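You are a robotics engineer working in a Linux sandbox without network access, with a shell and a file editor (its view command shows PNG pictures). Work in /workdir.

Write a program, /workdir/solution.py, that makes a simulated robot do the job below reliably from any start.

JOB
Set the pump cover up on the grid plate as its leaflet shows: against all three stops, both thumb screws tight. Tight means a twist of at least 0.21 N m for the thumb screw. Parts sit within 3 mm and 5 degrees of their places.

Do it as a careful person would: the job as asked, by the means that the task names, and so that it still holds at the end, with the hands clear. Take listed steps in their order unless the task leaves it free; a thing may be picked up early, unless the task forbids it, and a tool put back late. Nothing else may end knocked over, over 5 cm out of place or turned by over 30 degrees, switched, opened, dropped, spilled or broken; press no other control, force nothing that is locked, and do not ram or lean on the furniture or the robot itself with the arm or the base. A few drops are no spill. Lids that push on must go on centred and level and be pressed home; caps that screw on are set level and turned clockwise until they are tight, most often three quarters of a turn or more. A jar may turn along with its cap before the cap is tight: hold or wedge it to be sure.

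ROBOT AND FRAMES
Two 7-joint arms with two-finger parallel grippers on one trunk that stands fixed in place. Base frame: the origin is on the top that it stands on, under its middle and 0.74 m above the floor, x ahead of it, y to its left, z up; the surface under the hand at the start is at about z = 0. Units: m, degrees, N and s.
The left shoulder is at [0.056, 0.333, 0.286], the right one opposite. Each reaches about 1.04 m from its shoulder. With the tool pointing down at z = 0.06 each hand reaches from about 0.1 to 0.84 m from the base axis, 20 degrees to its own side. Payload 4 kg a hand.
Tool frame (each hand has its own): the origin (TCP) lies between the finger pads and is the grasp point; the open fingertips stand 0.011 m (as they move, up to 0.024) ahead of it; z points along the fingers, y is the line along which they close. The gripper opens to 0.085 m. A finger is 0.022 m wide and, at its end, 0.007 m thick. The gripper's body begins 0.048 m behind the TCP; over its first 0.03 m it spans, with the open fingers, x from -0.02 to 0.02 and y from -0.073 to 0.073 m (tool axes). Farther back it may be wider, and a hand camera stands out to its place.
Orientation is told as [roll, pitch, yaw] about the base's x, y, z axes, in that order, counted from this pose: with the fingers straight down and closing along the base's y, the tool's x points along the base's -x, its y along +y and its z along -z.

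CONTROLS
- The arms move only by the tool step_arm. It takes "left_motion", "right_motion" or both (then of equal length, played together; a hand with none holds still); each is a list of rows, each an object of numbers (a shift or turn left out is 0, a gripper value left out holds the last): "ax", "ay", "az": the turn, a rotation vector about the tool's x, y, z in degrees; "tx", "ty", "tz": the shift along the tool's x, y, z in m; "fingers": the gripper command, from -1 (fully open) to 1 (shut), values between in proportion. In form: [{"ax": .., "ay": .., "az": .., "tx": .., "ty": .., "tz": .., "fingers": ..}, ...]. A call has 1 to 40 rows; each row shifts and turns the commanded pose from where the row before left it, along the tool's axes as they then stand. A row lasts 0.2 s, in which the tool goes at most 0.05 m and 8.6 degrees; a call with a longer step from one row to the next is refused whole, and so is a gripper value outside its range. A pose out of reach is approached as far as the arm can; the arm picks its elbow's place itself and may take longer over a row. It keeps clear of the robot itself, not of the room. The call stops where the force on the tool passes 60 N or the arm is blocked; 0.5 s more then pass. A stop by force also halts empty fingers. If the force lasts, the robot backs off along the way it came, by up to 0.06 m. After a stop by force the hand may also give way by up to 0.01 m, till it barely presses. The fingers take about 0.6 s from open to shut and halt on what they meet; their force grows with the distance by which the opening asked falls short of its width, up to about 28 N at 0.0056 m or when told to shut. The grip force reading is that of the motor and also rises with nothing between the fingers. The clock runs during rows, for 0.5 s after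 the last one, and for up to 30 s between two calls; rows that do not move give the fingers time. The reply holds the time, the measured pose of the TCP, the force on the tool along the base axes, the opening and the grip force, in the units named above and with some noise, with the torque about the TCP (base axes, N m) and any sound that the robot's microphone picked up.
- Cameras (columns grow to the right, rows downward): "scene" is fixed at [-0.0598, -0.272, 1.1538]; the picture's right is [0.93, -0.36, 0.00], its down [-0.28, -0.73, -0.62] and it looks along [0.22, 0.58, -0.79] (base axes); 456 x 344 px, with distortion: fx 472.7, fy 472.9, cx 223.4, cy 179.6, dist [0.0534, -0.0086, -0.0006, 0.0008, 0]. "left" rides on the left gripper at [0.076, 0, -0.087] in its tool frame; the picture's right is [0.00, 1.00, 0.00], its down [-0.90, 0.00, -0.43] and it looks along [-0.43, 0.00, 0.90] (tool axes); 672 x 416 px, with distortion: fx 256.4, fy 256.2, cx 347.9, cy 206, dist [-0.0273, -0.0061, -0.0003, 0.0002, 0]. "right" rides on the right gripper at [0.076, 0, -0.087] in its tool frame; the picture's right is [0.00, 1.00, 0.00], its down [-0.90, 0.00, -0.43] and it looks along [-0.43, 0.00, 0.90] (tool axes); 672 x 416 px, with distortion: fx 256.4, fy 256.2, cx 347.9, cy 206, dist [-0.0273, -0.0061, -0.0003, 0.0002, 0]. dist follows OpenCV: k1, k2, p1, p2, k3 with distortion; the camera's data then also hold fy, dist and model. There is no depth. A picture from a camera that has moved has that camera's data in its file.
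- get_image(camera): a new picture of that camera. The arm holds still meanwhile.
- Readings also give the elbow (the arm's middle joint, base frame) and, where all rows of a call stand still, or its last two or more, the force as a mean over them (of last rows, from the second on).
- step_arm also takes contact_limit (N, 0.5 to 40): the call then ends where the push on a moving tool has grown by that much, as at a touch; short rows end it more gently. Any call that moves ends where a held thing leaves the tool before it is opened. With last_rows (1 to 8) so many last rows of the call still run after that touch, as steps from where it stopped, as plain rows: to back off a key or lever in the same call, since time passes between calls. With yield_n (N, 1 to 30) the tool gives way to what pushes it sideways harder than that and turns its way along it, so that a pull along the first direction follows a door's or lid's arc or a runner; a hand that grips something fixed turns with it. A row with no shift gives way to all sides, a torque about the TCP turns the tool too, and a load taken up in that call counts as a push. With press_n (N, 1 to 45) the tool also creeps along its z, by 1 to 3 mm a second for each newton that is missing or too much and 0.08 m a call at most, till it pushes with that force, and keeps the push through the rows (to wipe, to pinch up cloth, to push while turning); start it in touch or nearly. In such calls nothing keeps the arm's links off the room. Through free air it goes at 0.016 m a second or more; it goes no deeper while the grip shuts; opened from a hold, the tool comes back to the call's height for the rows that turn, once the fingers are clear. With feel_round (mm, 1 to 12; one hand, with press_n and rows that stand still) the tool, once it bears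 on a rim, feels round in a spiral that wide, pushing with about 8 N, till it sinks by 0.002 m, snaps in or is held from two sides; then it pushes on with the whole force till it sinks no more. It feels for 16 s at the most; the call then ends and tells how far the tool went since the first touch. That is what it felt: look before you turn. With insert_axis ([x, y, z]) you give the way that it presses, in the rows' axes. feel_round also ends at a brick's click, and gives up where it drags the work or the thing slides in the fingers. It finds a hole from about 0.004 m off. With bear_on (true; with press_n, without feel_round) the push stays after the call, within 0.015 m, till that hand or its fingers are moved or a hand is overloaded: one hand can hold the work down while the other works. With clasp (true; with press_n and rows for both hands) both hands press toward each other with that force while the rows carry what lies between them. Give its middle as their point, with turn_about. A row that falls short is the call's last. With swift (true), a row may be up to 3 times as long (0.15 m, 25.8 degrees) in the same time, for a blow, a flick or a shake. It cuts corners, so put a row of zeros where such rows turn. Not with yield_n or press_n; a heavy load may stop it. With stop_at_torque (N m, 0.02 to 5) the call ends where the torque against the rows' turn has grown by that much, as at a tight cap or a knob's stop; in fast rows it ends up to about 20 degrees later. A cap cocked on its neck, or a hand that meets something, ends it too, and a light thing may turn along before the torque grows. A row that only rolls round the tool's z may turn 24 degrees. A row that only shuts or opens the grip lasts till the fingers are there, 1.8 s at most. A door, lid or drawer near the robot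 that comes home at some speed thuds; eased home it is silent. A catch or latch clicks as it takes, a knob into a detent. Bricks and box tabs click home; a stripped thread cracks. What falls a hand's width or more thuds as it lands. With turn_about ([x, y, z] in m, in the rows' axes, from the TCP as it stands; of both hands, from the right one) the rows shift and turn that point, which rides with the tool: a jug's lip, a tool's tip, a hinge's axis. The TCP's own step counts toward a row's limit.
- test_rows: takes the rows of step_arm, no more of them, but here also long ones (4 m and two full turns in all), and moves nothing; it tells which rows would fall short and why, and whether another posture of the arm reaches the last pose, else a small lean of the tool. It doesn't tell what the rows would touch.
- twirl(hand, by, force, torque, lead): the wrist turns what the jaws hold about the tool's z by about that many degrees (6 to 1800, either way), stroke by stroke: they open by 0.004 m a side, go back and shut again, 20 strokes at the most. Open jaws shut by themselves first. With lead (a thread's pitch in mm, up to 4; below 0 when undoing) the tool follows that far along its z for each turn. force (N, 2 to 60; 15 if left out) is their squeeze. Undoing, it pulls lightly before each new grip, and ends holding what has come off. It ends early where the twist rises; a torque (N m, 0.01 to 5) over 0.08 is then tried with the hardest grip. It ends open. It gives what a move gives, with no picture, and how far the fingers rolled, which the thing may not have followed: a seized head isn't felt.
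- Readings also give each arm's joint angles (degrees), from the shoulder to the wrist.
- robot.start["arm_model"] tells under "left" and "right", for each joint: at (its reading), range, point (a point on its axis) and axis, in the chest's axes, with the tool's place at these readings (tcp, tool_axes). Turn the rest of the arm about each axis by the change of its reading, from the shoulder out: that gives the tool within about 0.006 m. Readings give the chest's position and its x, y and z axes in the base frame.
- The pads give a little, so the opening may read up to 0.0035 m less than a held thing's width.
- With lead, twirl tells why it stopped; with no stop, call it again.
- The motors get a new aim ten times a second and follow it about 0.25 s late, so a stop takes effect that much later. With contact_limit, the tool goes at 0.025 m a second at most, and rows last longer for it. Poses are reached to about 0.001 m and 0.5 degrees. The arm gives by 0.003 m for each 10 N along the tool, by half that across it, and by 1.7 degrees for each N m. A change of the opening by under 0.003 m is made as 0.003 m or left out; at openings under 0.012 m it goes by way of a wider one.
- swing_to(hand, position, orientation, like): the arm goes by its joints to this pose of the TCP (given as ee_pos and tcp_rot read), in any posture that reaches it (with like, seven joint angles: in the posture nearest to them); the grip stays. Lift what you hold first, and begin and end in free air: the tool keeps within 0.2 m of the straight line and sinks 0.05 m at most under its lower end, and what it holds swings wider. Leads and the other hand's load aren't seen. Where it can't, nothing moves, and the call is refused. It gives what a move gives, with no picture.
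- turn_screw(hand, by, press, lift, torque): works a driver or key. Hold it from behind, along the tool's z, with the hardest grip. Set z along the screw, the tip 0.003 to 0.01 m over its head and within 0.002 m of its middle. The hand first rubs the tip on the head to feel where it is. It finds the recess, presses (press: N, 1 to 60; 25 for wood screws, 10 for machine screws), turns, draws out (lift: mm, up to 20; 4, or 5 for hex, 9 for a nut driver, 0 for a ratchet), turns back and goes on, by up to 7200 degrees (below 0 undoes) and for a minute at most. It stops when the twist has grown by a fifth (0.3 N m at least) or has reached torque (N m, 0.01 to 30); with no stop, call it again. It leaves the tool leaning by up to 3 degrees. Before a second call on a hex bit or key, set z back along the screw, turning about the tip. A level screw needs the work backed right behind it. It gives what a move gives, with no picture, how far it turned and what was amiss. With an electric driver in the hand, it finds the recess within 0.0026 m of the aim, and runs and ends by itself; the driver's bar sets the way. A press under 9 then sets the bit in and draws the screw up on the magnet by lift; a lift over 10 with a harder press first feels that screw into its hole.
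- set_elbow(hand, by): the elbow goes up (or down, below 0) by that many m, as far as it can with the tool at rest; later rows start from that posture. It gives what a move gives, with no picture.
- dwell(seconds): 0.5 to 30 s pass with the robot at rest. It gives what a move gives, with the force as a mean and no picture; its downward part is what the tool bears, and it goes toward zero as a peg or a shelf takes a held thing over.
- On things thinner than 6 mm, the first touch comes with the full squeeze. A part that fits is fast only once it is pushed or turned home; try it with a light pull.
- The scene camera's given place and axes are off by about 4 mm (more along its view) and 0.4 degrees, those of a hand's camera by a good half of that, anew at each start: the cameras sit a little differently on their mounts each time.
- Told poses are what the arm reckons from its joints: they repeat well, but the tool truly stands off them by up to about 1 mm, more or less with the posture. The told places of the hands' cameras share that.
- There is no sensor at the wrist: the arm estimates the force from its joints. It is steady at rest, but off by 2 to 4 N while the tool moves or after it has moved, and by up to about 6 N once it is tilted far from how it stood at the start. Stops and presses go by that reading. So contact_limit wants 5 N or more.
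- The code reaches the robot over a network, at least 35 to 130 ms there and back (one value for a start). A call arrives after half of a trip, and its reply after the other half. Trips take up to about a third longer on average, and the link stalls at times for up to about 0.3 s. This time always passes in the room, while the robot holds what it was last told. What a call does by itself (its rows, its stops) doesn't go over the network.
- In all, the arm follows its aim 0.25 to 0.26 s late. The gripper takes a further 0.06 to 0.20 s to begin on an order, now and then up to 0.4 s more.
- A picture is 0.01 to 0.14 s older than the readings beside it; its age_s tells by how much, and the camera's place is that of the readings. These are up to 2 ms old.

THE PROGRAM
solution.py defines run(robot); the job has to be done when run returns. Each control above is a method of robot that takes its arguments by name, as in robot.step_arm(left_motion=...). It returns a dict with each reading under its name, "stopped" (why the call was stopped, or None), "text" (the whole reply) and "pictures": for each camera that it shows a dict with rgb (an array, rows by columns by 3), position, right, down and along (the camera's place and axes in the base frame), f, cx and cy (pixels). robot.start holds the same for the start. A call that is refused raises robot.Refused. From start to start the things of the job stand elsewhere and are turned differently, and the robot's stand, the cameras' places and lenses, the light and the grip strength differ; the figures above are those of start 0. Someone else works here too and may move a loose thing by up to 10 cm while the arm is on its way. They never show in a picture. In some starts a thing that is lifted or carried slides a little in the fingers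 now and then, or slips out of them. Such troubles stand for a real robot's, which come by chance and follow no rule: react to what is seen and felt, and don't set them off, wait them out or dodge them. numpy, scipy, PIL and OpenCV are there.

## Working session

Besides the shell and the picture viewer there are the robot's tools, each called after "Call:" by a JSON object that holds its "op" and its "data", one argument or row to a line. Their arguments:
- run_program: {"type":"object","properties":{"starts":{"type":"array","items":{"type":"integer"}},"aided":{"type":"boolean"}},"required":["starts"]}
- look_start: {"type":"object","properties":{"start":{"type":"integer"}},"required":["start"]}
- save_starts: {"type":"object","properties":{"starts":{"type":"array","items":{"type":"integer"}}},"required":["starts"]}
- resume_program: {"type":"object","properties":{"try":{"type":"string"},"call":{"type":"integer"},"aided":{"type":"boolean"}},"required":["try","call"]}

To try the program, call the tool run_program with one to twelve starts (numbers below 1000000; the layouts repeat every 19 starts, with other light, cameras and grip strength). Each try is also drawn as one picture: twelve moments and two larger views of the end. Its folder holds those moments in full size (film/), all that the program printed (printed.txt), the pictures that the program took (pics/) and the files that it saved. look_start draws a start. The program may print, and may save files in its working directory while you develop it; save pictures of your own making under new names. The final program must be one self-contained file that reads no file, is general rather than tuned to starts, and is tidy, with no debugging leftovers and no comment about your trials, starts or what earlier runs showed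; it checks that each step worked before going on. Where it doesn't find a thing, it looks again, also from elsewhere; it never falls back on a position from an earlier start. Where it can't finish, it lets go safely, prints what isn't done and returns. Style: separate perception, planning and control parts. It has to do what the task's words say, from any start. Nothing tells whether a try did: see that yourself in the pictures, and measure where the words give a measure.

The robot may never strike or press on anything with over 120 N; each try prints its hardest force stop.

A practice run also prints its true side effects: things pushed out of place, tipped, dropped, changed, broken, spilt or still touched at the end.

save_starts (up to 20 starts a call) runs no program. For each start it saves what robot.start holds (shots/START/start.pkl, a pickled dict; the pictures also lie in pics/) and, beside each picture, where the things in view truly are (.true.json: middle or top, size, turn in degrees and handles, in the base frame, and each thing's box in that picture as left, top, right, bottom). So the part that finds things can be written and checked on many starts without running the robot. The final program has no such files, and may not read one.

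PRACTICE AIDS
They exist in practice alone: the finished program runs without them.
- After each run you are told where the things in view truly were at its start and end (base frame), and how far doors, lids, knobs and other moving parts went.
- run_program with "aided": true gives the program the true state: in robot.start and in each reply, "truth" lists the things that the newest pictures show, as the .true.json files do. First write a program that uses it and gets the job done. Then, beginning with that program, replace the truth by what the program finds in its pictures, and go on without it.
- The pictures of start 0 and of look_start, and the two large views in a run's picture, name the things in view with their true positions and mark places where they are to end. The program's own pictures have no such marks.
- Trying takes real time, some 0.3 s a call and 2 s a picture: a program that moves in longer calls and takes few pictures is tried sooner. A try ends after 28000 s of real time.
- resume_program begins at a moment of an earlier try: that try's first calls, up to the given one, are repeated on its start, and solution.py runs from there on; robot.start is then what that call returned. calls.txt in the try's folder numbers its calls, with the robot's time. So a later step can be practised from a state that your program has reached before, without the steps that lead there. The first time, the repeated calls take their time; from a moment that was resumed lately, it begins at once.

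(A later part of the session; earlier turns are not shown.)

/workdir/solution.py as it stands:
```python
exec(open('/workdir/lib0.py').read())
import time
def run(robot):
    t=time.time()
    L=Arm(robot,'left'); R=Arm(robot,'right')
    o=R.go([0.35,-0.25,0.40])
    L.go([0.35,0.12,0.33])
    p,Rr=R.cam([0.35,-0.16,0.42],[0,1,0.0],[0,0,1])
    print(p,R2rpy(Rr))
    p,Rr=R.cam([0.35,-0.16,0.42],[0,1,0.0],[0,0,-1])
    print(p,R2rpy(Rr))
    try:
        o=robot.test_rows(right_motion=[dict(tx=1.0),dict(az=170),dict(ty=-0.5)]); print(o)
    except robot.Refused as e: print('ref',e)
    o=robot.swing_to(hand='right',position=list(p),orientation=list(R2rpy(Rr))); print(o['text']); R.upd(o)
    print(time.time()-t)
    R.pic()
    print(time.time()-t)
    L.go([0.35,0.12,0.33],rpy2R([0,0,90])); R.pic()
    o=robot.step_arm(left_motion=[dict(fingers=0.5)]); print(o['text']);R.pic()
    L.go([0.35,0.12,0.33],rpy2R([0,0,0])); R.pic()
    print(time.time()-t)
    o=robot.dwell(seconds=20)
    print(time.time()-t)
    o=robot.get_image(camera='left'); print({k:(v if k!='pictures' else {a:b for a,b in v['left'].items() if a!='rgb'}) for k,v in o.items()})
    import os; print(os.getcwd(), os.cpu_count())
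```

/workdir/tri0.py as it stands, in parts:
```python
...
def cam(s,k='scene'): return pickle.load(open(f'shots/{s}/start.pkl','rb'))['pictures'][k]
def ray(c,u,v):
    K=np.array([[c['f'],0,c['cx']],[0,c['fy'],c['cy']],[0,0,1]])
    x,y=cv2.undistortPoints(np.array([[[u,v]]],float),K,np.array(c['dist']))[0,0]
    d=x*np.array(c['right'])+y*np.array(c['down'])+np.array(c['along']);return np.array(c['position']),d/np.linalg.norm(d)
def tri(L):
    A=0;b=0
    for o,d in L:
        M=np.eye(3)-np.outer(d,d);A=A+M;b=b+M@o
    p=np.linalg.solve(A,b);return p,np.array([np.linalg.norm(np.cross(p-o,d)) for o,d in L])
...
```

View /workdir/v/a.png

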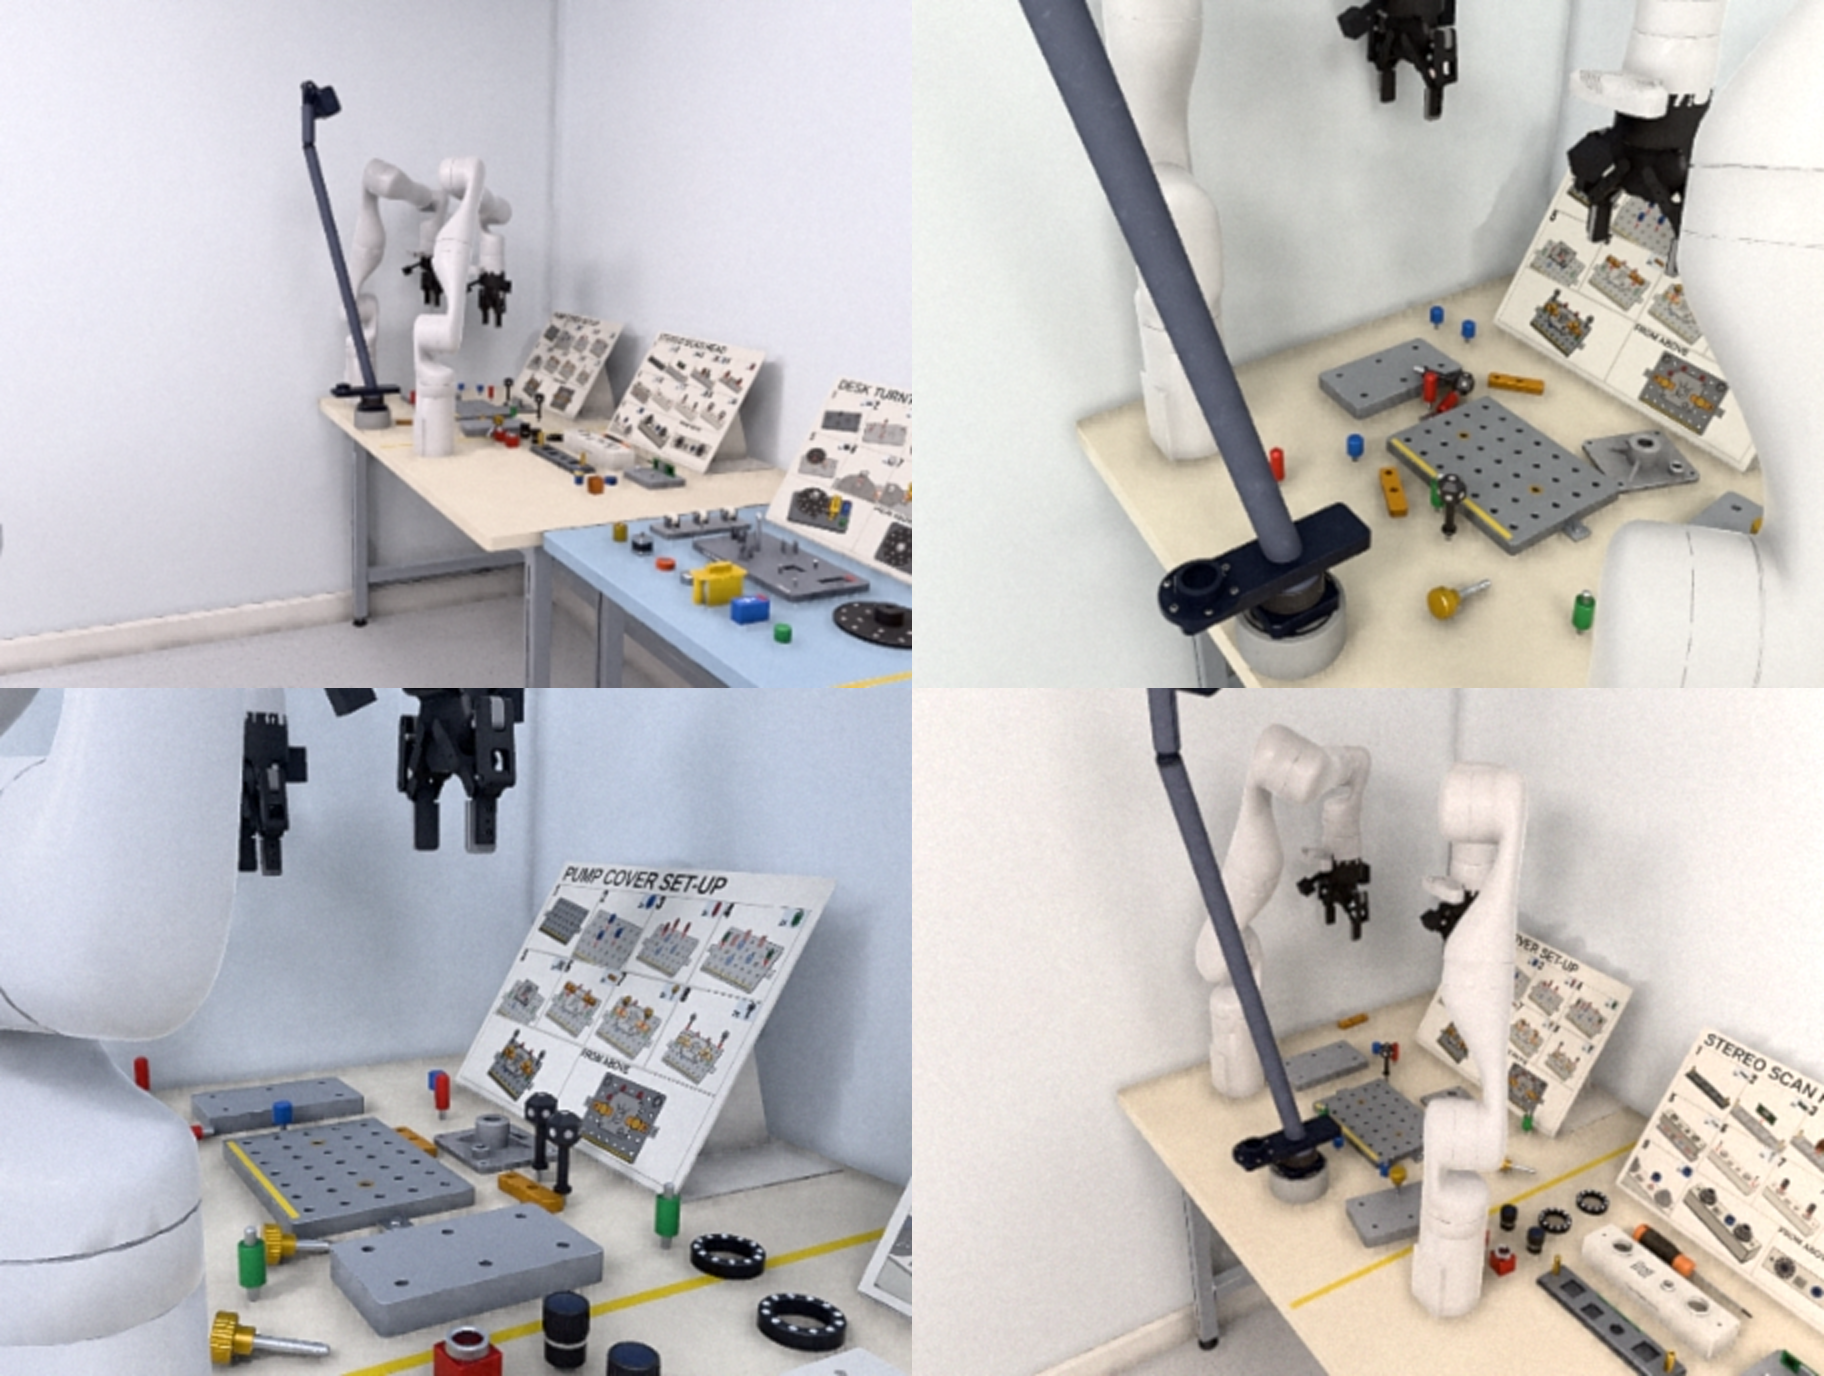

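```bash
cd /workdir; cat > t.py <<'EOF'
from tri0 import *
import json
L=[]
for s,(u,v),x0,y0 in [(10,(277.5,100),0.27,0.07),(15,(272,56),0.323,0.07),(18,(272.5,20),0.222,0.07),(16,((1572-912)/2,40),0.323,0.07)]:
    o,d=ray(cam(s),u,v); o=o-[x0,y0,0]; L.append((o,d))
c=json.load(open('runs/005_start1/pics/006_right.json')); o,d=ray(c,671-490,415-300); L.append((o-[0.323,0.07,0],d))
A=[];b=[]
for o,d in L:
    n=np.array([-d[1],d[0]]);n/=np.linalg.norm(n);A.append(n);b.append(n@o[:2])
p=np.linalg.lstsq(np.array(A),np.array(b),rcond=None)[0];print(p,np.array(A)@p-b)
print('pole top',tri([ray(cam(7),160,142),ray(cam(18),128,36),ray(cam(10),155,73)]))
EOF
python3 t.py
```

```text
[0.482 0.428] [ 0.026 -0.013 -0.009  0.015 -0.018]
pole top (array([-0.163, -0.002,  0.721]), array([0.007, 0.006, 0.005]))
```

```bash
cd /workdir
mkdir -p src exp
cat > src/00_head.py <<'EOF'
"""Sets the pump cover up on the grid plate, as its leaflet shows."""
import itertools
from dataclasses import dataclass, field, replace

import cv2
import numpy as np
from scipy import ndimage
from scipy.optimize import least_squares
from scipy.spatial.transform import Rotation

# ======================================================================================
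# Geometry
# ======================================================================================

UP = np.array([0.0, 0.0, 1.0])
TOOL_DOWN = np.diag([-1.0, 1.0, -1.0])


def unit(v):
    v = np.asarray(v, float)
    return v / np.maximum(np.linalg.norm(v, axis=-1, keepdims=True), 1e-12)


def rotation(vector):
    return Rotation.from_rotvec(vector).as_matrix()


def rotation_vector(matrix):
    return Rotation.from_matrix(matrix).as_rotvec()


def turn_about(axis, angle):
    """Rotations about the coordinate axis with that index, for an array of angles."""
    angle = np.asarray(angle, float)
    i, j = (axis + 1) % 3, (axis + 2) % 3
    matrix = np.zeros(angle.shape + (3, 3))
    matrix[..., axis, axis] = 1.0
    matrix[..., i, i] = matrix[..., j, j] = np.cos(angle)
    matrix[..., j, i] = np.sin(angle)
    matrix[..., i, j] = -np.sin(angle)
    return matrix


def wrap(angle, period=2 * np.pi):
    return (angle + period / 2) % period - period / 2


def angle_between(a, b):
    return float(np.arccos(np.clip(unit(a) @ unit(b), -1.0, 1.0)))


def frame_along(axis, yaw=0.0):
    """A frame whose z is the axis, turned about it by the yaw."""
    swing = np.cross(UP, axis)
    if np.linalg.norm(swing) < 1e-9:
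        swing = np.array([1.0, 0.0, 0.0])
    return rotation(unit(swing) * angle_between(UP, axis)) @ turn_about(2, yaw)


@dataclass(frozen=True, eq=False)
class Pose:
    """A place and an orientation; `a * b` chains poses and `a(points)` carries points."""
    p: np.ndarray
    R: np.ndarray

    def __mul__(self, other):
        return Pose(self.p + self.R @ other.p, self.R @ other.R)

    def __call__(self, points):
        return np.asarray(points, float) @ self.R.T + self.p

    def inverse(self):
        return Pose(-self.R.T @ self.p, self.R.T)

    def shifted(self, by):
        return Pose(self.p + by, self.R)

    def nudged(self, twist):
        """Shifted by the first three numbers, and turned about its place by the last three."""
        return Pose(self.p + twist[:3], rotation(twist[3:6]) @ self.R)

    @property
    def axis(self):
        return self.R[:, 2]

    @property
    def yaw(self):
        return float(np.arctan2(self.R[1, 0], self.R[0, 0]))


def level_pose(x, y, z, yaw=0.0):
    return Pose(np.array([x, y, z], float), turn_about(2, yaw))


ORIGIN = level_pose(0, 0, 0)


def tool_turn(yaw, lean=0.0):
    """The tool pointing down; a lean above zero tips it about its y with the camera up."""
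    return turn_about(2, yaw) @ TOOL_DOWN @ turn_about(1, lean)

EOF
cat > src/30_arm.py <<'EOF'

# ======================================================================================
# Planning: the robot's body
# ======================================================================================

class Chain:
    """Kinematics of one arm. Every method takes arrays of postures, in radians."""
    AXIS_OF_JOINT = (2, 1, 2, 1, 2, 1, 2)

    def __init__(self, model, chest):
        self.limits = np.radians(model["range"])
        carry, points, self.signs = ORIGIN, [], np.ones(7)
        for i, index in enumerate(self.AXIS_OF_JOINT):
            point, axis = chest + model["point"][i], unit(model["axis"][i])
            points.append(carry(point))
            self.signs[i] = np.sign((carry.R @ axis)[index])
            back = rotation(-axis * np.radians(model["at"][i]))
            carry = carry * Pose(point - back @ point, back)
        points.append(carry(chest + model["tcp"]))
        self.base, self.shoulder = points[0], points[1]
        self.links = np.diff(points, axis=0)
        self.tool_axes = np.round(carry.R @ np.transpose(model["tool_axes"]))
        self.upper, self.fore, self.hand = np.diff(np.array(points)[1::2, 2])

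    def forward(self, q):
        """The joints' points and the TCP, the joints' axes and the tool's orientation."""
        R = np.broadcast_to(np.eye(3), q.shape[:-1] + (3, 3))
        points, axes = [np.broadcast_to(self.base, q.shape[:-1] + (3,))], []
        for i, index in enumerate(self.AXIS_OF_JOINT):
            axes.append(R[..., index] * self.signs[i])
            R = R @ turn_about(index, q[..., i] * self.signs[i])
            points.append(points[-1] + R @ self.links[i])
        return np.stack(points, -2), np.stack(axes, -2), R @ self.tool_axes

    def tool(self, q):
        points, _, R = self.forward(q)
        return Pose(points[-1], R)

    def solve(self, q, p, R, rounds=4):
        """The postures nearest to q that reach these poses, and whether they do."""
        for step in range(rounds + 1):
            points, axes, now = self.forward(q)
            turn = 0.5 * np.cross(now, R, axis=-2).sum(-1)
            error = np.concatenate([p - points[:, -1], 0.3 * turn], -1)
            if step == rounds:
                return q, np.linalg.norm(error, axis=-1) < 5e-4
            J = np.concatenate([np.cross(axes, points[:, -1:] - points[:, :-1]), 0.3 * axes], -1)
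            gain = np.linalg.solve(J.transpose(0, 2, 1) @ J + 2e-5 * np.eye(6), error[..., None])
            q = q + np.clip((J @ gain)[..., 0], -0.4, 0.4)

    def slack(self, q):
        """How far the joint that is nearest to an end of its range is from it."""
        return np.minimum(q - self.limits[:, 0], self.limits[:, 1] - q).min(-1)

    def postures(self, p, R, swivels=np.radians(np.arange(-104, 105, 16))):
        """Postures for several tool poses, each with the index of the pose it reaches."""
        reach = p - self.hand * R[..., 2] - self.shoulder
        span = np.linalg.norm(reach, axis=-1)
        index = np.flatnonzero((span < self.upper + self.fore - 0.004) & (span > 0.235))
        index, swivel, arm_flip, wrist_flip = (
            a.ravel() for a in np.meshgrid(index, swivels, [1, -1], [1, -1], indexing="ij"))
        reach, span = reach[index], span[index, None]
        along = reach / span
        above = unit(UP - along * along[:, 2:])
        out = np.cos(swivel)[:, None] * above + np.sin(swivel)[:, None] * np.cross(along, above)
        foot = (self.upper ** 2 - self.fore ** 2 + span ** 2) / (2 * span)
        elbow = along * foot + out * np.sqrt(np.maximum(self.upper ** 2 - foot ** 2, 0))
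        q = np.zeros((len(index), 7))

        def aim(direction, flip):
            return (np.arctan2(flip * direction[:, 1], flip * direction[:, 0]),
                    flip * np.arccos(np.clip(direction[:, 2], -1, 1)))

        q[:, 0], q[:, 1] = aim(elbow / self.upper, arm_flip)
        frame = turn_about(2, q[:, 0]) @ turn_about(1, q[:, 1])
        q[:, 2], q[:, 3] = aim(np.einsum("nji,nj->ni", frame, unit(reach - elbow)), 1)
        frame = frame @ turn_about(2, q[:, 2]) @ turn_about(1, q[:, 3])
        left = frame.transpose(0, 2, 1) @ R[index] @ self.tool_axes.T
        q[:, 4], q[:, 5] = aim(left[..., 2], wrist_flip)
        q[:, 6] = np.arctan2(wrist_flip * left[:, 2, 1], -wrist_flip * left[:, 2, 0])
        q *= self.signs
        keep = self.slack(q) > 0
        index = index[keep]
        q, reached = self.solve(q[keep], p[index], R[index])
        keep = reached & (self.slack(q) > MIN_SLACK)
        return q[keep], index[keep]


MIN_SLACK = np.radians(4.0)
FULL_OPENING = 0.085
CAMERA_IN_TOOL = Pose(np.array([0.076, 0.0, -0.087]), rotation([0, -0.445, 0]) @ turn_about(2, np.pi / 2))

# Balls that cover the robot: (x, y, z, radius), or for an arm (joint, share of the way to
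# the next joint, radius).
ARM_BALLS = np.array(
    [(1, s, r) for s, r in ((0, .068), (.33, .058), (.66, .05))]
    + [(2, s, r) for s, r in ((0, .05), (.33, .052), (.66, .06))]
    + [(3, s, r) for s, r in ((0, .068), (.33, .058), (.66, .048))]
    + [(4, s, r) for s, r in ((0, .042), (.5, .048))]
    + [(5, s, r) for s, r in ((0, .052), (.3, .046), (.6, .042))])
HAND_BALLS = np.array(
    [(0, 0, -.16, .042), (0, 0, -.12, .042), (.05, .022, -.152, .032), (.05, -.022, -.152, .032),
     (.082, 0, -.098, .022), (-.042, 0, -.1, .024), (0, 0, -.075, .028), (0, 0, 0, .026)]
    + [(0, side * y, z, r) for side in (1, -1)
       for y, z, r in ((.045, -.08, .032), (.05, -.042, .027), (.04, -.003, .02))])
MAST_BALLS = np.array(
    [(0, 0, z, .046) for z in (.015, .055)]
    + [(x, 0, .092, .028) for x in np.arange(-.09, .07, .025)]
    + [(-.163 * s, 0, .1 + .62 * s, .026) for s in np.linspace(0, 1, 22)]
    + [(-.15, 0, .8, .05), (-.13, 0, .86, .07)])


def fingertip(opening):
    """How far the fingertips stand ahead of the TCP."""
    return min(0.024, np.sqrt(0.0571 ** 2 - (opening / 2 - 0.0049) ** 2) - 0.032)


def hand_boxes(opening):
    """The gripper as boxes (low corner, high corner) in the tool frame, fingertips first."""
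    half, tip = opening / 2, fingertip(opening)
    knuckle = 0.062 + 0.011 * opening / FULL_OPENING
    pairs = [((-.011, half, tip - .016), (.011, half + .0085, tip)),
             ((-.011, half, tip - .037), (.011, half + .0125, tip - .016)),
             ((-.0195, half, tip - .062), (.0195, half + .032, tip - .038))]
    boxes = []
    for low, high in pairs:
        boxes += [(low, high), ((low[0], -high[1], low[2]), (high[0], -low[1], high[2]))]
    boxes += [((-.02, -knuckle, -.1), (.02, knuckle, -.048)),
              ((-.037, -.037, -.18), (.037, .037, -.097)),
              ((-.056, -.02, -.119), (-.03, .02, -.082)),
              ((.035, -.045, -.17), (.077, .045, -.135)),
              ((.066, -.015, -.114), (.1, .015, -.081))]
    return np.array(boxes)


def box_skin(low, high, spacing):
    """Points on the faces of a box."""
    ticks = [np.linspace(a, b, int(np.ceil((b - a) / spacing)) + 1) for a, b in zip(low, high)]
    points = np.stack(np.meshgrid(*ticks), -1).reshape(-1, 3)
    return points[(np.isclose(points, low) | np.isclose(points, high)).any(1)]


def hand_skin(opening):
    """Points on the gripper, and how far each has to stay above whatever lies below it."""
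    points, gaps = [], []
    for i, (low, high) in enumerate(hand_boxes(opening)):
        points.append(box_skin(low, high, 0.006 if i < 4 else 0.011))
        gaps.append(np.full(len(points[-1]), 0.0005 if i < 4 else 0.004))
    return np.concatenate(points), np.concatenate(gaps)


def carry_all(p, R, points):
    """The same points as each of several poses carries them."""
    return p[:, None] + points @ R.transpose(0, 2, 1)


def ball_gaps(centres, radii, balls):
    """The least gap between each of several sets of balls and one fixed set."""
    squares = ((centres ** 2).sum(-1)[..., None] - 2 * centres @ balls[:, :3].T
               + (balls[:, :3] ** 2).sum(-1))
    return (np.sqrt(np.maximum(squares, 0)) - radii[:, None] - balls[:, 3]).min((-1, -2))


def body_balls(chain, q, load=np.zeros((0, 4))):
    """Centres and radii of the balls that cover an arm, its hand and its load."""
    points, _, R = chain.forward(q)
    joint, share = ARM_BALLS[:, 0].astype(int), ARM_BALLS[:, 1:2]
    arm = points[:, joint] * (1 - share) + points[:, joint + 1] * share
    hand = np.concatenate([HAND_BALLS, load])
    return (np.concatenate([arm, carry_all(points[:, -1], R, hand[:, :3])], 1),
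            np.concatenate([ARM_BALLS[:, 2], hand[:, 3]]))


def column_balls(chain):
    return np.array([(*chain.base[:2], z, 0.052) for z in np.arange(0.02, 0.25, 0.032)])

EOF
cat > build.sh <<'EOF'
#!/bin/bash
cd /workdir
cat src/*.py "$@" > solution.py
EOF
chmod +x build.sh; ./build.sh
cat > t.py <<'EOF'
from solution import *
import pickle,time
np.set_printoptions(precision=4,suppress=True,linewidth=150)
d=pickle.load(open('shots/1/start.pkl','rb'))
print(CAMERA_IN_TOOL.R.T, tool_turn(0,0.5))
for side in ['left','right']:
    c=Chain(d['arm_model'][side],np.array(d['chest position']))
    print(c.links,c.upper,c.fore,c.hand,c.signs)
    T=c.tool(np.radians(d[side+'_joint angles']));print(T.p,d[side+'_ee_pos'],T.R.ravel())
    yaws=np.radians(np.arange(0,360,15))
    R=np.array([tool_turn(y,l) for y in yaws for l in np.radians([-30,0,30,60])])
    p=np.tile([0.32,0.07,0.05],(len(R),1))
    t=time.time();q,i=c.postures(p,R);print(time.time()-t,len(q),len(set(i)),len(R))
print(len(hand_skin(0.03)[0]))
EOF
python3 t.py
```

```text
[[ 0.      1.      0.    ]
 [-0.9026  0.     -0.4305]
 [-0.4305  0.      0.9026]] [[-0.8776  0.     -0.4794]
 [ 0.      1.      0.    ]
 [ 0.4794  0.     -0.8776]]
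[[-0.      0.0054  0.1283]
 [ 0.      0.0064  0.2104]
 [ 0.     -0.0063  0.2103]
 [ 0.     -0.0064  0.2084]
 [-0.     -0.0002  0.1059]
 [-0.0001 -0.0002  0.1674]
 [-0.      0.0001  0.1421]] 0.4207626111290472 0.3142890826774175 0.30950014469479026 [-1.  1.  1.  1.  1.  1.  1.]
[0.4079 0.3596 0.348 ] [0.4079, 0.359, 0.3478] [-1.     -0.0012  0.0003 -0.0012  1.      0.0017 -0.0003  0.0017 -1.    ]
0.04932975769042969 3088 81 96
[[-0.     -0.0054  0.1283]
 [ 0.     -0.0063  0.2104]
 [-0.      0.0063  0.2103]
 [-0.0001  0.0063  0.2084]
 [-0.      0.0002  0.106 ]
 [ 0.      0.0001  0.1675]
 [-0.      0.      0.142 ]] 0.420760594731511 0.31441567605892495 0.30950027585546636 [ 1.  1. -1.  1. -1.  1. -1.]
[ 0.4582 -0.0296  0.25  ] [0.4583, -0.0297, 0.2504] [-1.     -0.0013 -0.0007 -0.0013  1.      0.0003  0.0007  0.0003 -1.    ]
0.041742801666259766 3738 87 96
1332
```

```bash
cd /workdir; cat > src/32_room.py <<'EOF'

# ======================================================================================
# Planning: free space and paths
# ======================================================================================

TRAVEL_FLOOR = 0.10
LEAFLET_FOOT, LEAFLET_LEFT, LEAFLET_TOP, LEAFLET_LEAN = 0.222, -0.215, 0.27, np.radians(33.0)
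LEFT_WALL, BACK_WALL = -0.42, 0.45


def wall_gaps(plate, points):
    """How far points are from the walls and from the row of leaflets behind the plate."""
    u, v, _ = np.moveaxis((points - plate.p) @ plate.R, -1, 0)
    z = points[..., 2]
    face = (LEAFLET_FOOT - v) * np.cos(LEAFLET_LEAN) + z * np.sin(LEAFLET_LEAN)
    beside = np.hypot(np.maximum(LEAFLET_LEFT - u, 0), np.maximum(face, 0))
    leaflet = np.maximum(np.where(beside > 0, beside, face), z - LEAFLET_TOP)
    return np.minimum(leaflet, np.minimum(u - LEFT_WALL, BACK_WALL - v))


class FreeSpace:
    """Where one arm, with its load, is clear of the room and of the rest of the robot."""

    def __init__(self, chain, plate, other_chain, other_posture, load=np.zeros((0, 4))):
        self.chain, self.plate, self.load = chain, plate, load
        centres, radii = body_balls(other_chain, other_posture[None])
        self.fixed = np.concatenate(
            [MAST_BALLS, column_balls(other_chain), np.column_stack([centres[0], radii])])
        self.column = column_balls(chain)

    def gaps(self, q, floor=0.0):
        """The least gap in each posture, with the hand kept above the floor height."""
        centres, radii = body_balls(self.chain, q, self.load)
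        arm = len(ARM_BALLS)
        undersides = centres[..., 2] - radii
        folded = (np.linalg.norm(centres[:, arm - 2:, None] - centres[:, None, :6], axis=-1)
                  - radii[arm - 2:, None] - radii[:6])
        gaps = [ball_gaps(centres[:, 1:], radii[1:], self.fixed),
                ball_gaps(centres[:, 6:], radii[6:], self.column),
                folded.min((1, 2)), undersides[:, :arm - 1].min(1) - 0.06]
        if floor:
            gaps.append(undersides[:, arm - 1:].min(1) - floor + 0.02)
        if self.plate is not None:
            gaps.append((wall_gaps(self.plate, centres[:, 1:]) - radii[1:]).min(1))
        return np.min(gaps, 0)

    def floor_lift(self, q):
        """How far the hand has to rise from each posture to be at travelling height."""
        centres, radii = body_balls(self.chain, q, self.load)
        return TRAVEL_FLOOR + 0.003 - (centres[..., 2] - radii)[:, len(ARM_BALLS) - 1:].min(1)

    def passable(self, starts, ends, least):
        """Whether straight moves of the joints from the starts to the ends stay clear."""
        starts, ends = np.broadcast_arrays(np.atleast_2d(starts), np.atleast_2d(ends))
        count = 2 + int(np.abs(ends - starts).max() / 0.06)
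        alive = np.arange(len(starts))
        shares = np.linspace(0, 1, count + 1)[1:]
        for batch in (shares[i::4] for i in (2, 0, 1, 3)):
            if len(alive) and len(batch):
                q = starts[alive, None] + batch[:, None] * (ends - starts)[alive, None]
                gaps = self.gaps(q.reshape(-1, 7), TRAVEL_FLOOR).reshape(len(alive), -1)
                alive = alive[gaps.min(1) > least]
        return np.isin(np.arange(len(starts)), alive)

    def path(self, start, goal):
        """Postures that lead from start to goal by clear straight moves, or None."""
        least = min(0.015, self.gaps(np.array([start, goal]), TRAVEL_FLOOR).min() - 0.004)
        if self.passable(start, goal, least)[0]:
            return [goal]
        chance = np.random.default_rng(0)
        low, high = (self.chain.limits + [0.1, -0.1]).T
        heads, tails = [], []
        for spread in (0.15, 0.3, 0.5, 0.8, 1.2):
            vias = start + chance.uniform(0, 1, (120, 1)) * (goal - start)
            vias = np.clip(vias + chance.normal(0, spread, vias.shape), low, high)
            vias = vias[self.gaps(vias, TRAVEL_FLOOR) > 0.02]
            if not len(vias):
                continue
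            from_start, to_goal = self.passable(start, vias, least), self.passable(goal, vias, least)
            routes = [[via, goal] for via in vias[from_start & to_goal]]
            heads += list(vias[from_start])
            tails += list(vias[to_goal])
            if not routes and heads and tails:
                pairs = sorted(itertools.product(heads, tails),
                               key=lambda pair: travel(start, *pair, goal))[:100]
                clear = self.passable(*np.transpose(pairs, (1, 0, 2)), least)
                routes = [[*pair, goal] for pair, ok in zip(pairs, clear) if ok]
            if routes:
                return min(routes, key=lambda route: travel(start, *route))
        return None


def travel(*postures):
    """The cost of going through these postures: mostly the turn of the busiest joint."""
    steps = [np.abs(b - a) for a, b in zip(postures, postures[1:])]
    return sum(step.max(-1) + 0.15 * step.sum(-1) for step in steps)


def swings(chain, start, end):
    """A straight move of the joints, cut into pieces in which the tool strays little."""
    shares = np.linspace(0, 1, 15)[:, None]
    track = chain.forward(start + shares * (end - start))[0][:, -1]
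    stray = np.linalg.norm(track - (track[0] + shares * (track[-1] - track[0])), axis=1).max()
    if stray < 0.16 and track[:, 2].min() > min(track[0, 2], track[-1, 2]) - 0.035:
        return [end]
    middle = (start + end) / 2
    return swings(chain, start, middle) + swings(chain, middle, end)

EOF
cat > exp/e1.py <<'EOF'
import time
def run(robot):
    np.set_printoptions(precision=4,suppress=True,linewidth=150)
    o=robot.start
    ch={s:Chain(o['arm_model'][s],np.array(o['chest position'])) for s in ['left','right']}
    Q={s:np.radians(o[s+'_joint angles']) for s in ch}
    plate=level_pose(0.323,0.07,0.02,-np.pi/2)
    def go(side,q):
        other='left' if side=='right' else 'right'
        fs=FreeSpace(ch[side],plate,ch[other],Q[other])
        path=fs.path(Q[side],q)
        print('path',len(path))
        for w in path:
            for x in swings(ch[side],Q[side],w):
                T=ch[side].tool(x)
                t0=time.time();s0=go.t
                try:
                    o=robot.swing_to(hand=side,position=T.p.tolist(),orientation=Rotation.from_matrix(T.R@TOOL_DOWN).as_euler('xyz',degrees=True).tolist(),like=np.degrees(x).tolist())
                except robot.Refused as e:
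                    print('refused',e);return
                go.t=o['time']
                print('dq',np.degrees(x-Q[side]).round(),'dist %.3f'%np.linalg.norm(ch[side].tool(Q[side]).p-T.p),'sim %.1f real %.1f'%(o['time']-s0,time.time()-t0),'err',(np.array(o[side+'_joint angles'])-np.degrees(x)).round(1),np.array(o[side+'_ee_pos'])-T.p,o['stopped'])
                Q[side]=np.radians(o[side+'_joint angles'])
    go.t=0
    def to(side,p,R):
        other='left' if side=='right' else 'right'
        fs=FreeSpace(ch[side],plate,ch[other],Q[other])
        q,i=ch[side].postures(np.array([p]),R[None])
        q=q[fs.gaps(q,0.1)>0.01]
        if not len(q): print('none',p);return
        go(side,q[np.argmin(travel(Q[side],q)+2*np.maximum(0.35-ch[side].slack(q),0))])
        robot.get_image(camera=side)
    to('left',[0.3,0.33,0.55],tool_turn(0))
    for p,y,l in [([0.3,0.07,0.2],0,0),([0.3,0.07,0.2],90,0),([0.3,0.07,0.2],180,0),([0.3,0.07,0.15],180,-30),([0.3,0.07,0.15],90,60),([0.3,0.07,0.15],270,60),([0.07,0.22,0.13],0,0),([0.07,-0.1,0.13],0,0),([0.11,0.11,0.13],0,0),([0.45,-0.2,0.13],0,0)]:
        to('right',p,tool_turn(np.radians(y),np.radians(l)))
EOF
./build.sh exp/e1.py
```

```text
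(no output)
```

Call:
{"op": "run_program", "data": {
  "starts": [1]
}}

```text
start 1: the program ran to its end; ended at 28 s after 10 calls; force stops 0; side effects: none; picture: runs/006_start1/film.png
truly, at the start (base frame, m): blue rest middle [0.286, 0.386, 0.017], turned 88.0 degrees; blue rest middle [0.154, 0.086, 0.017], turned -24.0 degrees; blue rest middle [0.277, 0.232, 0.017], turned 100.0 degrees; red stop middle [0.197, 0.121, 0.026], turned -165.0 degrees; red stop middle [0.124, 0.218, 0.026], turned -39.0 degrees; red stop middle [0.404, 0.195, 0.026], turned 102.0 degrees; cast pump cover middle [0.475, 0.07, 0.017], turned -90.0 degrees; green heel post middle [0.231, -0.085, 0.026], turned 37.0 degrees; target tower middle [0.164, -0.196, 0.041], turned -161.0 degrees; clamp strap middle [0.487, 0.206, 0.006], turned -36.0 degrees; green heel post middle [0.431, -0.006, 0.026], turned -115.0 degrees; target tower middle [0.433, -0.095, 0.041], turned -96.0 degrees; clamp strap middle [0.494, -0.161, 0.006], turned 139.0 degrees; thumb screw middle [0.29, -0.071, 0.01], turned 76.0 degrees; thumb screw middle [0.308, -0.22, 0.01], turned 145.0 degrees; set-up leaflet middle [0.642, 0.07, 0.133], turned -90.0 degrees
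truly, at the end (base frame, m): blue rest middle [0.286, 0.386, 0.017], turned 88.0 degrees; blue rest middle [0.154, 0.086, 0.017], turned -24.0 degrees; blue rest middle [0.277, 0.232, 0.017], turned 100.0 degrees; red stop middle [0.197, 0.121, 0.026], turned -165.0 degrees; red stop middle [0.124, 0.218, 0.026], turned -39.0 degrees; red stop middle [0.404, 0.195, 0.026], turned 102.0 degrees; cast pump cover middle [0.475, 0.07, 0.017], turned -90.0 degrees; green heel post middle [0.231, -0.085, 0.026], turned 37.0 degrees; target tower middle [0.164, -0.196, 0.041], turned -161.0 degrees; clamp strap middle [0.487, 0.206, 0.006], turned -36.0 degrees; green heel post middle [0.431, -0.006, 0.026], turned -115.0 degrees; target tower middle [0.433, -0.095, 0.041], turned -96.0 degrees; clamp strap middle [0.494, -0.161, 0.006], turned 139.0 degrees; thumb screw middle [0.29, -0.071, 0.01], turned 76.0 degrees; thumb screw middle [0.308, -0.22, 0.01], turned 145.0 degrees; lamp ring middle [0.478, -0.305, 0.006], turned -90.0 degrees
none [0.3, 0.33, 0.55]
none [0.3, 0.07, 0.2]
none [0.3, 0.07, 0.2]
none [0.3, 0.07, 0.2]
path 1
dq [  42.   23.   64.   -0.  -56.   25. -153.] dist 0.212 sim 8.5 real 3.7 err [-1.8 -1.6 -4.5  0.1  2.5 -2.2 -1.5] [-0.0001 -0.0003  0.0004] None
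none [0.3, 0.07, 0.15]
path 2
dq [ -60.  -51.  -74.   57.   50. -119.   43.] dist 0.283 sim 7.2 real 3.1 err [ 3.  -0.   3.   0.1  0.1 -0.   0.1] [-0.0001  0.0002  0.0001] None
dq [-21.  54. -29.   2.  29.  -3.  11.] dist 0.283 sim 3.1 real 1.7 err [ 0.4 -0.4  0.6 -0.1  0.6 -0.2 -0.7] [0.0004 0.0004 0.0002] None
none [0.07, 0.22, 0.13]
path 2
dq [ 32. -37.  -4. -10.  -1.  55.   9.] dist 0.147 sim 3.7 real 1.7 err [ 0.8  0.   0.5 -0.1  0.5  0.1 -0.6] [ 0.      0.0003 -0.0003] None
dq [  5.   6. -15.   9.   1.  13.   8.] dist 0.165 sim 1.4 real 1.2 err [ 0.  -0.2 -0.1  0.2  0.1 -0.1 -0.2] [-0.0001 -0.0012  0.0001] None
none [0.11, 0.11, 0.13]
path 1
dq [-56.  32.  -7. -31.  23.  30.  56.] dist 0.393 sim 3.7 real 1.7 err [ 0.1 -1.1  1.4  0.2 -0.9 -1.6  1. ] [ 0.0003 -0.0008 -0.0003] None
```

```bash
cd /workdir
cat > t.py <<'EOF'
from solution import *
import pickle,time
np.set_printoptions(precision=4,suppress=True,linewidth=150)
for s in range(8):
  d=pickle.load(open(f'shots/{s}/start.pkl','rb'))
  for side in ['left','right']:
    T=Pose(np.array(d[side+'_ee_pos']),Rotation.from_euler('xyz',d[side+'_tcp_rot'],degrees=True).as_matrix()@TOOL_DOWN)
    c=d['pictures'][side]
    C=Pose(c['position'],np.column_stack([c['right'],c['down'],c['along']]))
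    M=T.inverse()*C
    print(s,side,M.p,np.degrees(rotation_vector(CAMERA_IN_TOOL.R.T@M.R)),c['f'],c['fy'],c['cx'],c['cy'],c['dist'])
ims=[]
for s in [0,4,5,6,8,9,10,15,18]:
  d=pickle.load(open(f'shots/{s}/start.pkl','rb'))
  ims.append(d['pictures']['right'if s%2 else 'left']['rgb'][::-1,::-1,::-1])
cv2.imwrite('v/a.png',np.vstack([np.hstack(ims[i:i+3]) for i in (0,3,6)]))
EOF
python3 t.py
```

```text
0 left [ 0.0754  0.0003 -0.0869] [ 0.0027  0.0986 -0.0105] 256.4 256.2 347.9 206.0 [-0.0273 -0.0061 -0.0003  0.0002  0.    ]
0 right [ 0.0767 -0.0009 -0.0868] [-0.0024  0.0632 -0.0399] 256.4 256.2 347.9 206.0 [-0.0273 -0.0061 -0.0003  0.0002  0.    ]
1 left [ 0.0754  0.0003 -0.087 ] [ 0.0386  0.0633 -0.108 ] 256.4 256.2 347.9 206.0 [-0.0273 -0.0061 -0.0003  0.0002  0.    ]
1 right [ 0.0771  0.0005 -0.0863] [ 0.0872  0.1463 -0.1017] 256.4 256.2 347.9 206.0 [-0.0273 -0.0061 -0.0003  0.0002  0.    ]
2 left [ 0.0755 -0.0002 -0.0872] [0.0463 0.1033 0.0462] 256.4 256.2 347.9 206.0 [-0.0273 -0.0061 -0.0003  0.0002  0.    ]
2 right [ 0.0772  0.0006 -0.0863] [0.0231 0.1051 0.009 ] 256.4 256.2 347.9 206.0 [-0.0273 -0.0061 -0.0003  0.0002  0.    ]
3 left [ 0.0758  0.     -0.0868] [ 0.0284 -0.0059 -0.0046] 256.4 256.2 347.9 206.0 [-0.0273 -0.0061 -0.0003  0.0002  0.    ]
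3 right [ 0.0767 -0.0009 -0.0865] [ 0.0488  0.0523 -0.0452] 256.4 256.2 347.9 206.0 [-0.0273 -0.0061 -0.0003  0.0002  0.    ]
4 left [ 0.0758  0.0002 -0.0874] [ 0.0027  0.0821 -0.0291] 256.4 256.2 347.9 206.0 [-0.0273 -0.0061 -0.0003  0.0002  0.    ]
4 right [ 0.075  -0.0014 -0.0866] [-0.0254  0.0519 -0.1086] 256.4 256.2 347.9 206.0 [-0.0273 -0.0061 -0.0003  0.0002  0.    ]
5 left [ 0.0755 -0.0006 -0.087 ] [0.0232 0.1159 0.0211] 256.4 256.2 347.9 206.0 [-0.0273 -0.0061 -0.0003  0.0002  0.    ]
5 right [ 0.0757  0.0016 -0.0862] [0.036  0.0506 0.0535] 256.4 256.2 347.9 206.0 [-0.0273 -0.0061 -0.0003  0.0002  0.    ]
6 left [ 0.0756 -0.0002 -0.0868] [0.1744 0.0115 0.0689] 256.4 256.2 347.9 206.0 [-0.0273 -0.0061 -0.0003  0.0002  0.    ]
6 right [ 0.0768  0.0012 -0.0863] [0.2    0.0726 0.0792] 256.4 256.2 347.9 206.0 [-0.0273 -0.0061 -0.0003  0.0002  0.    ]
7 left [ 0.0755 -0.0002 -0.0867] [-0.0769  0.0835  0.0348] 256.4 256.2 347.9 206.0 [-0.0273 -0.0061 -0.0003  0.0002  0.    ]
7 right [ 0.0761  0.0016 -0.0863] [-0.0101  0.0859  0.0736] 256.4 256.2 347.9 206.0 [-0.0273 -0.0061 -0.0003  0.0002  0.    ]
```

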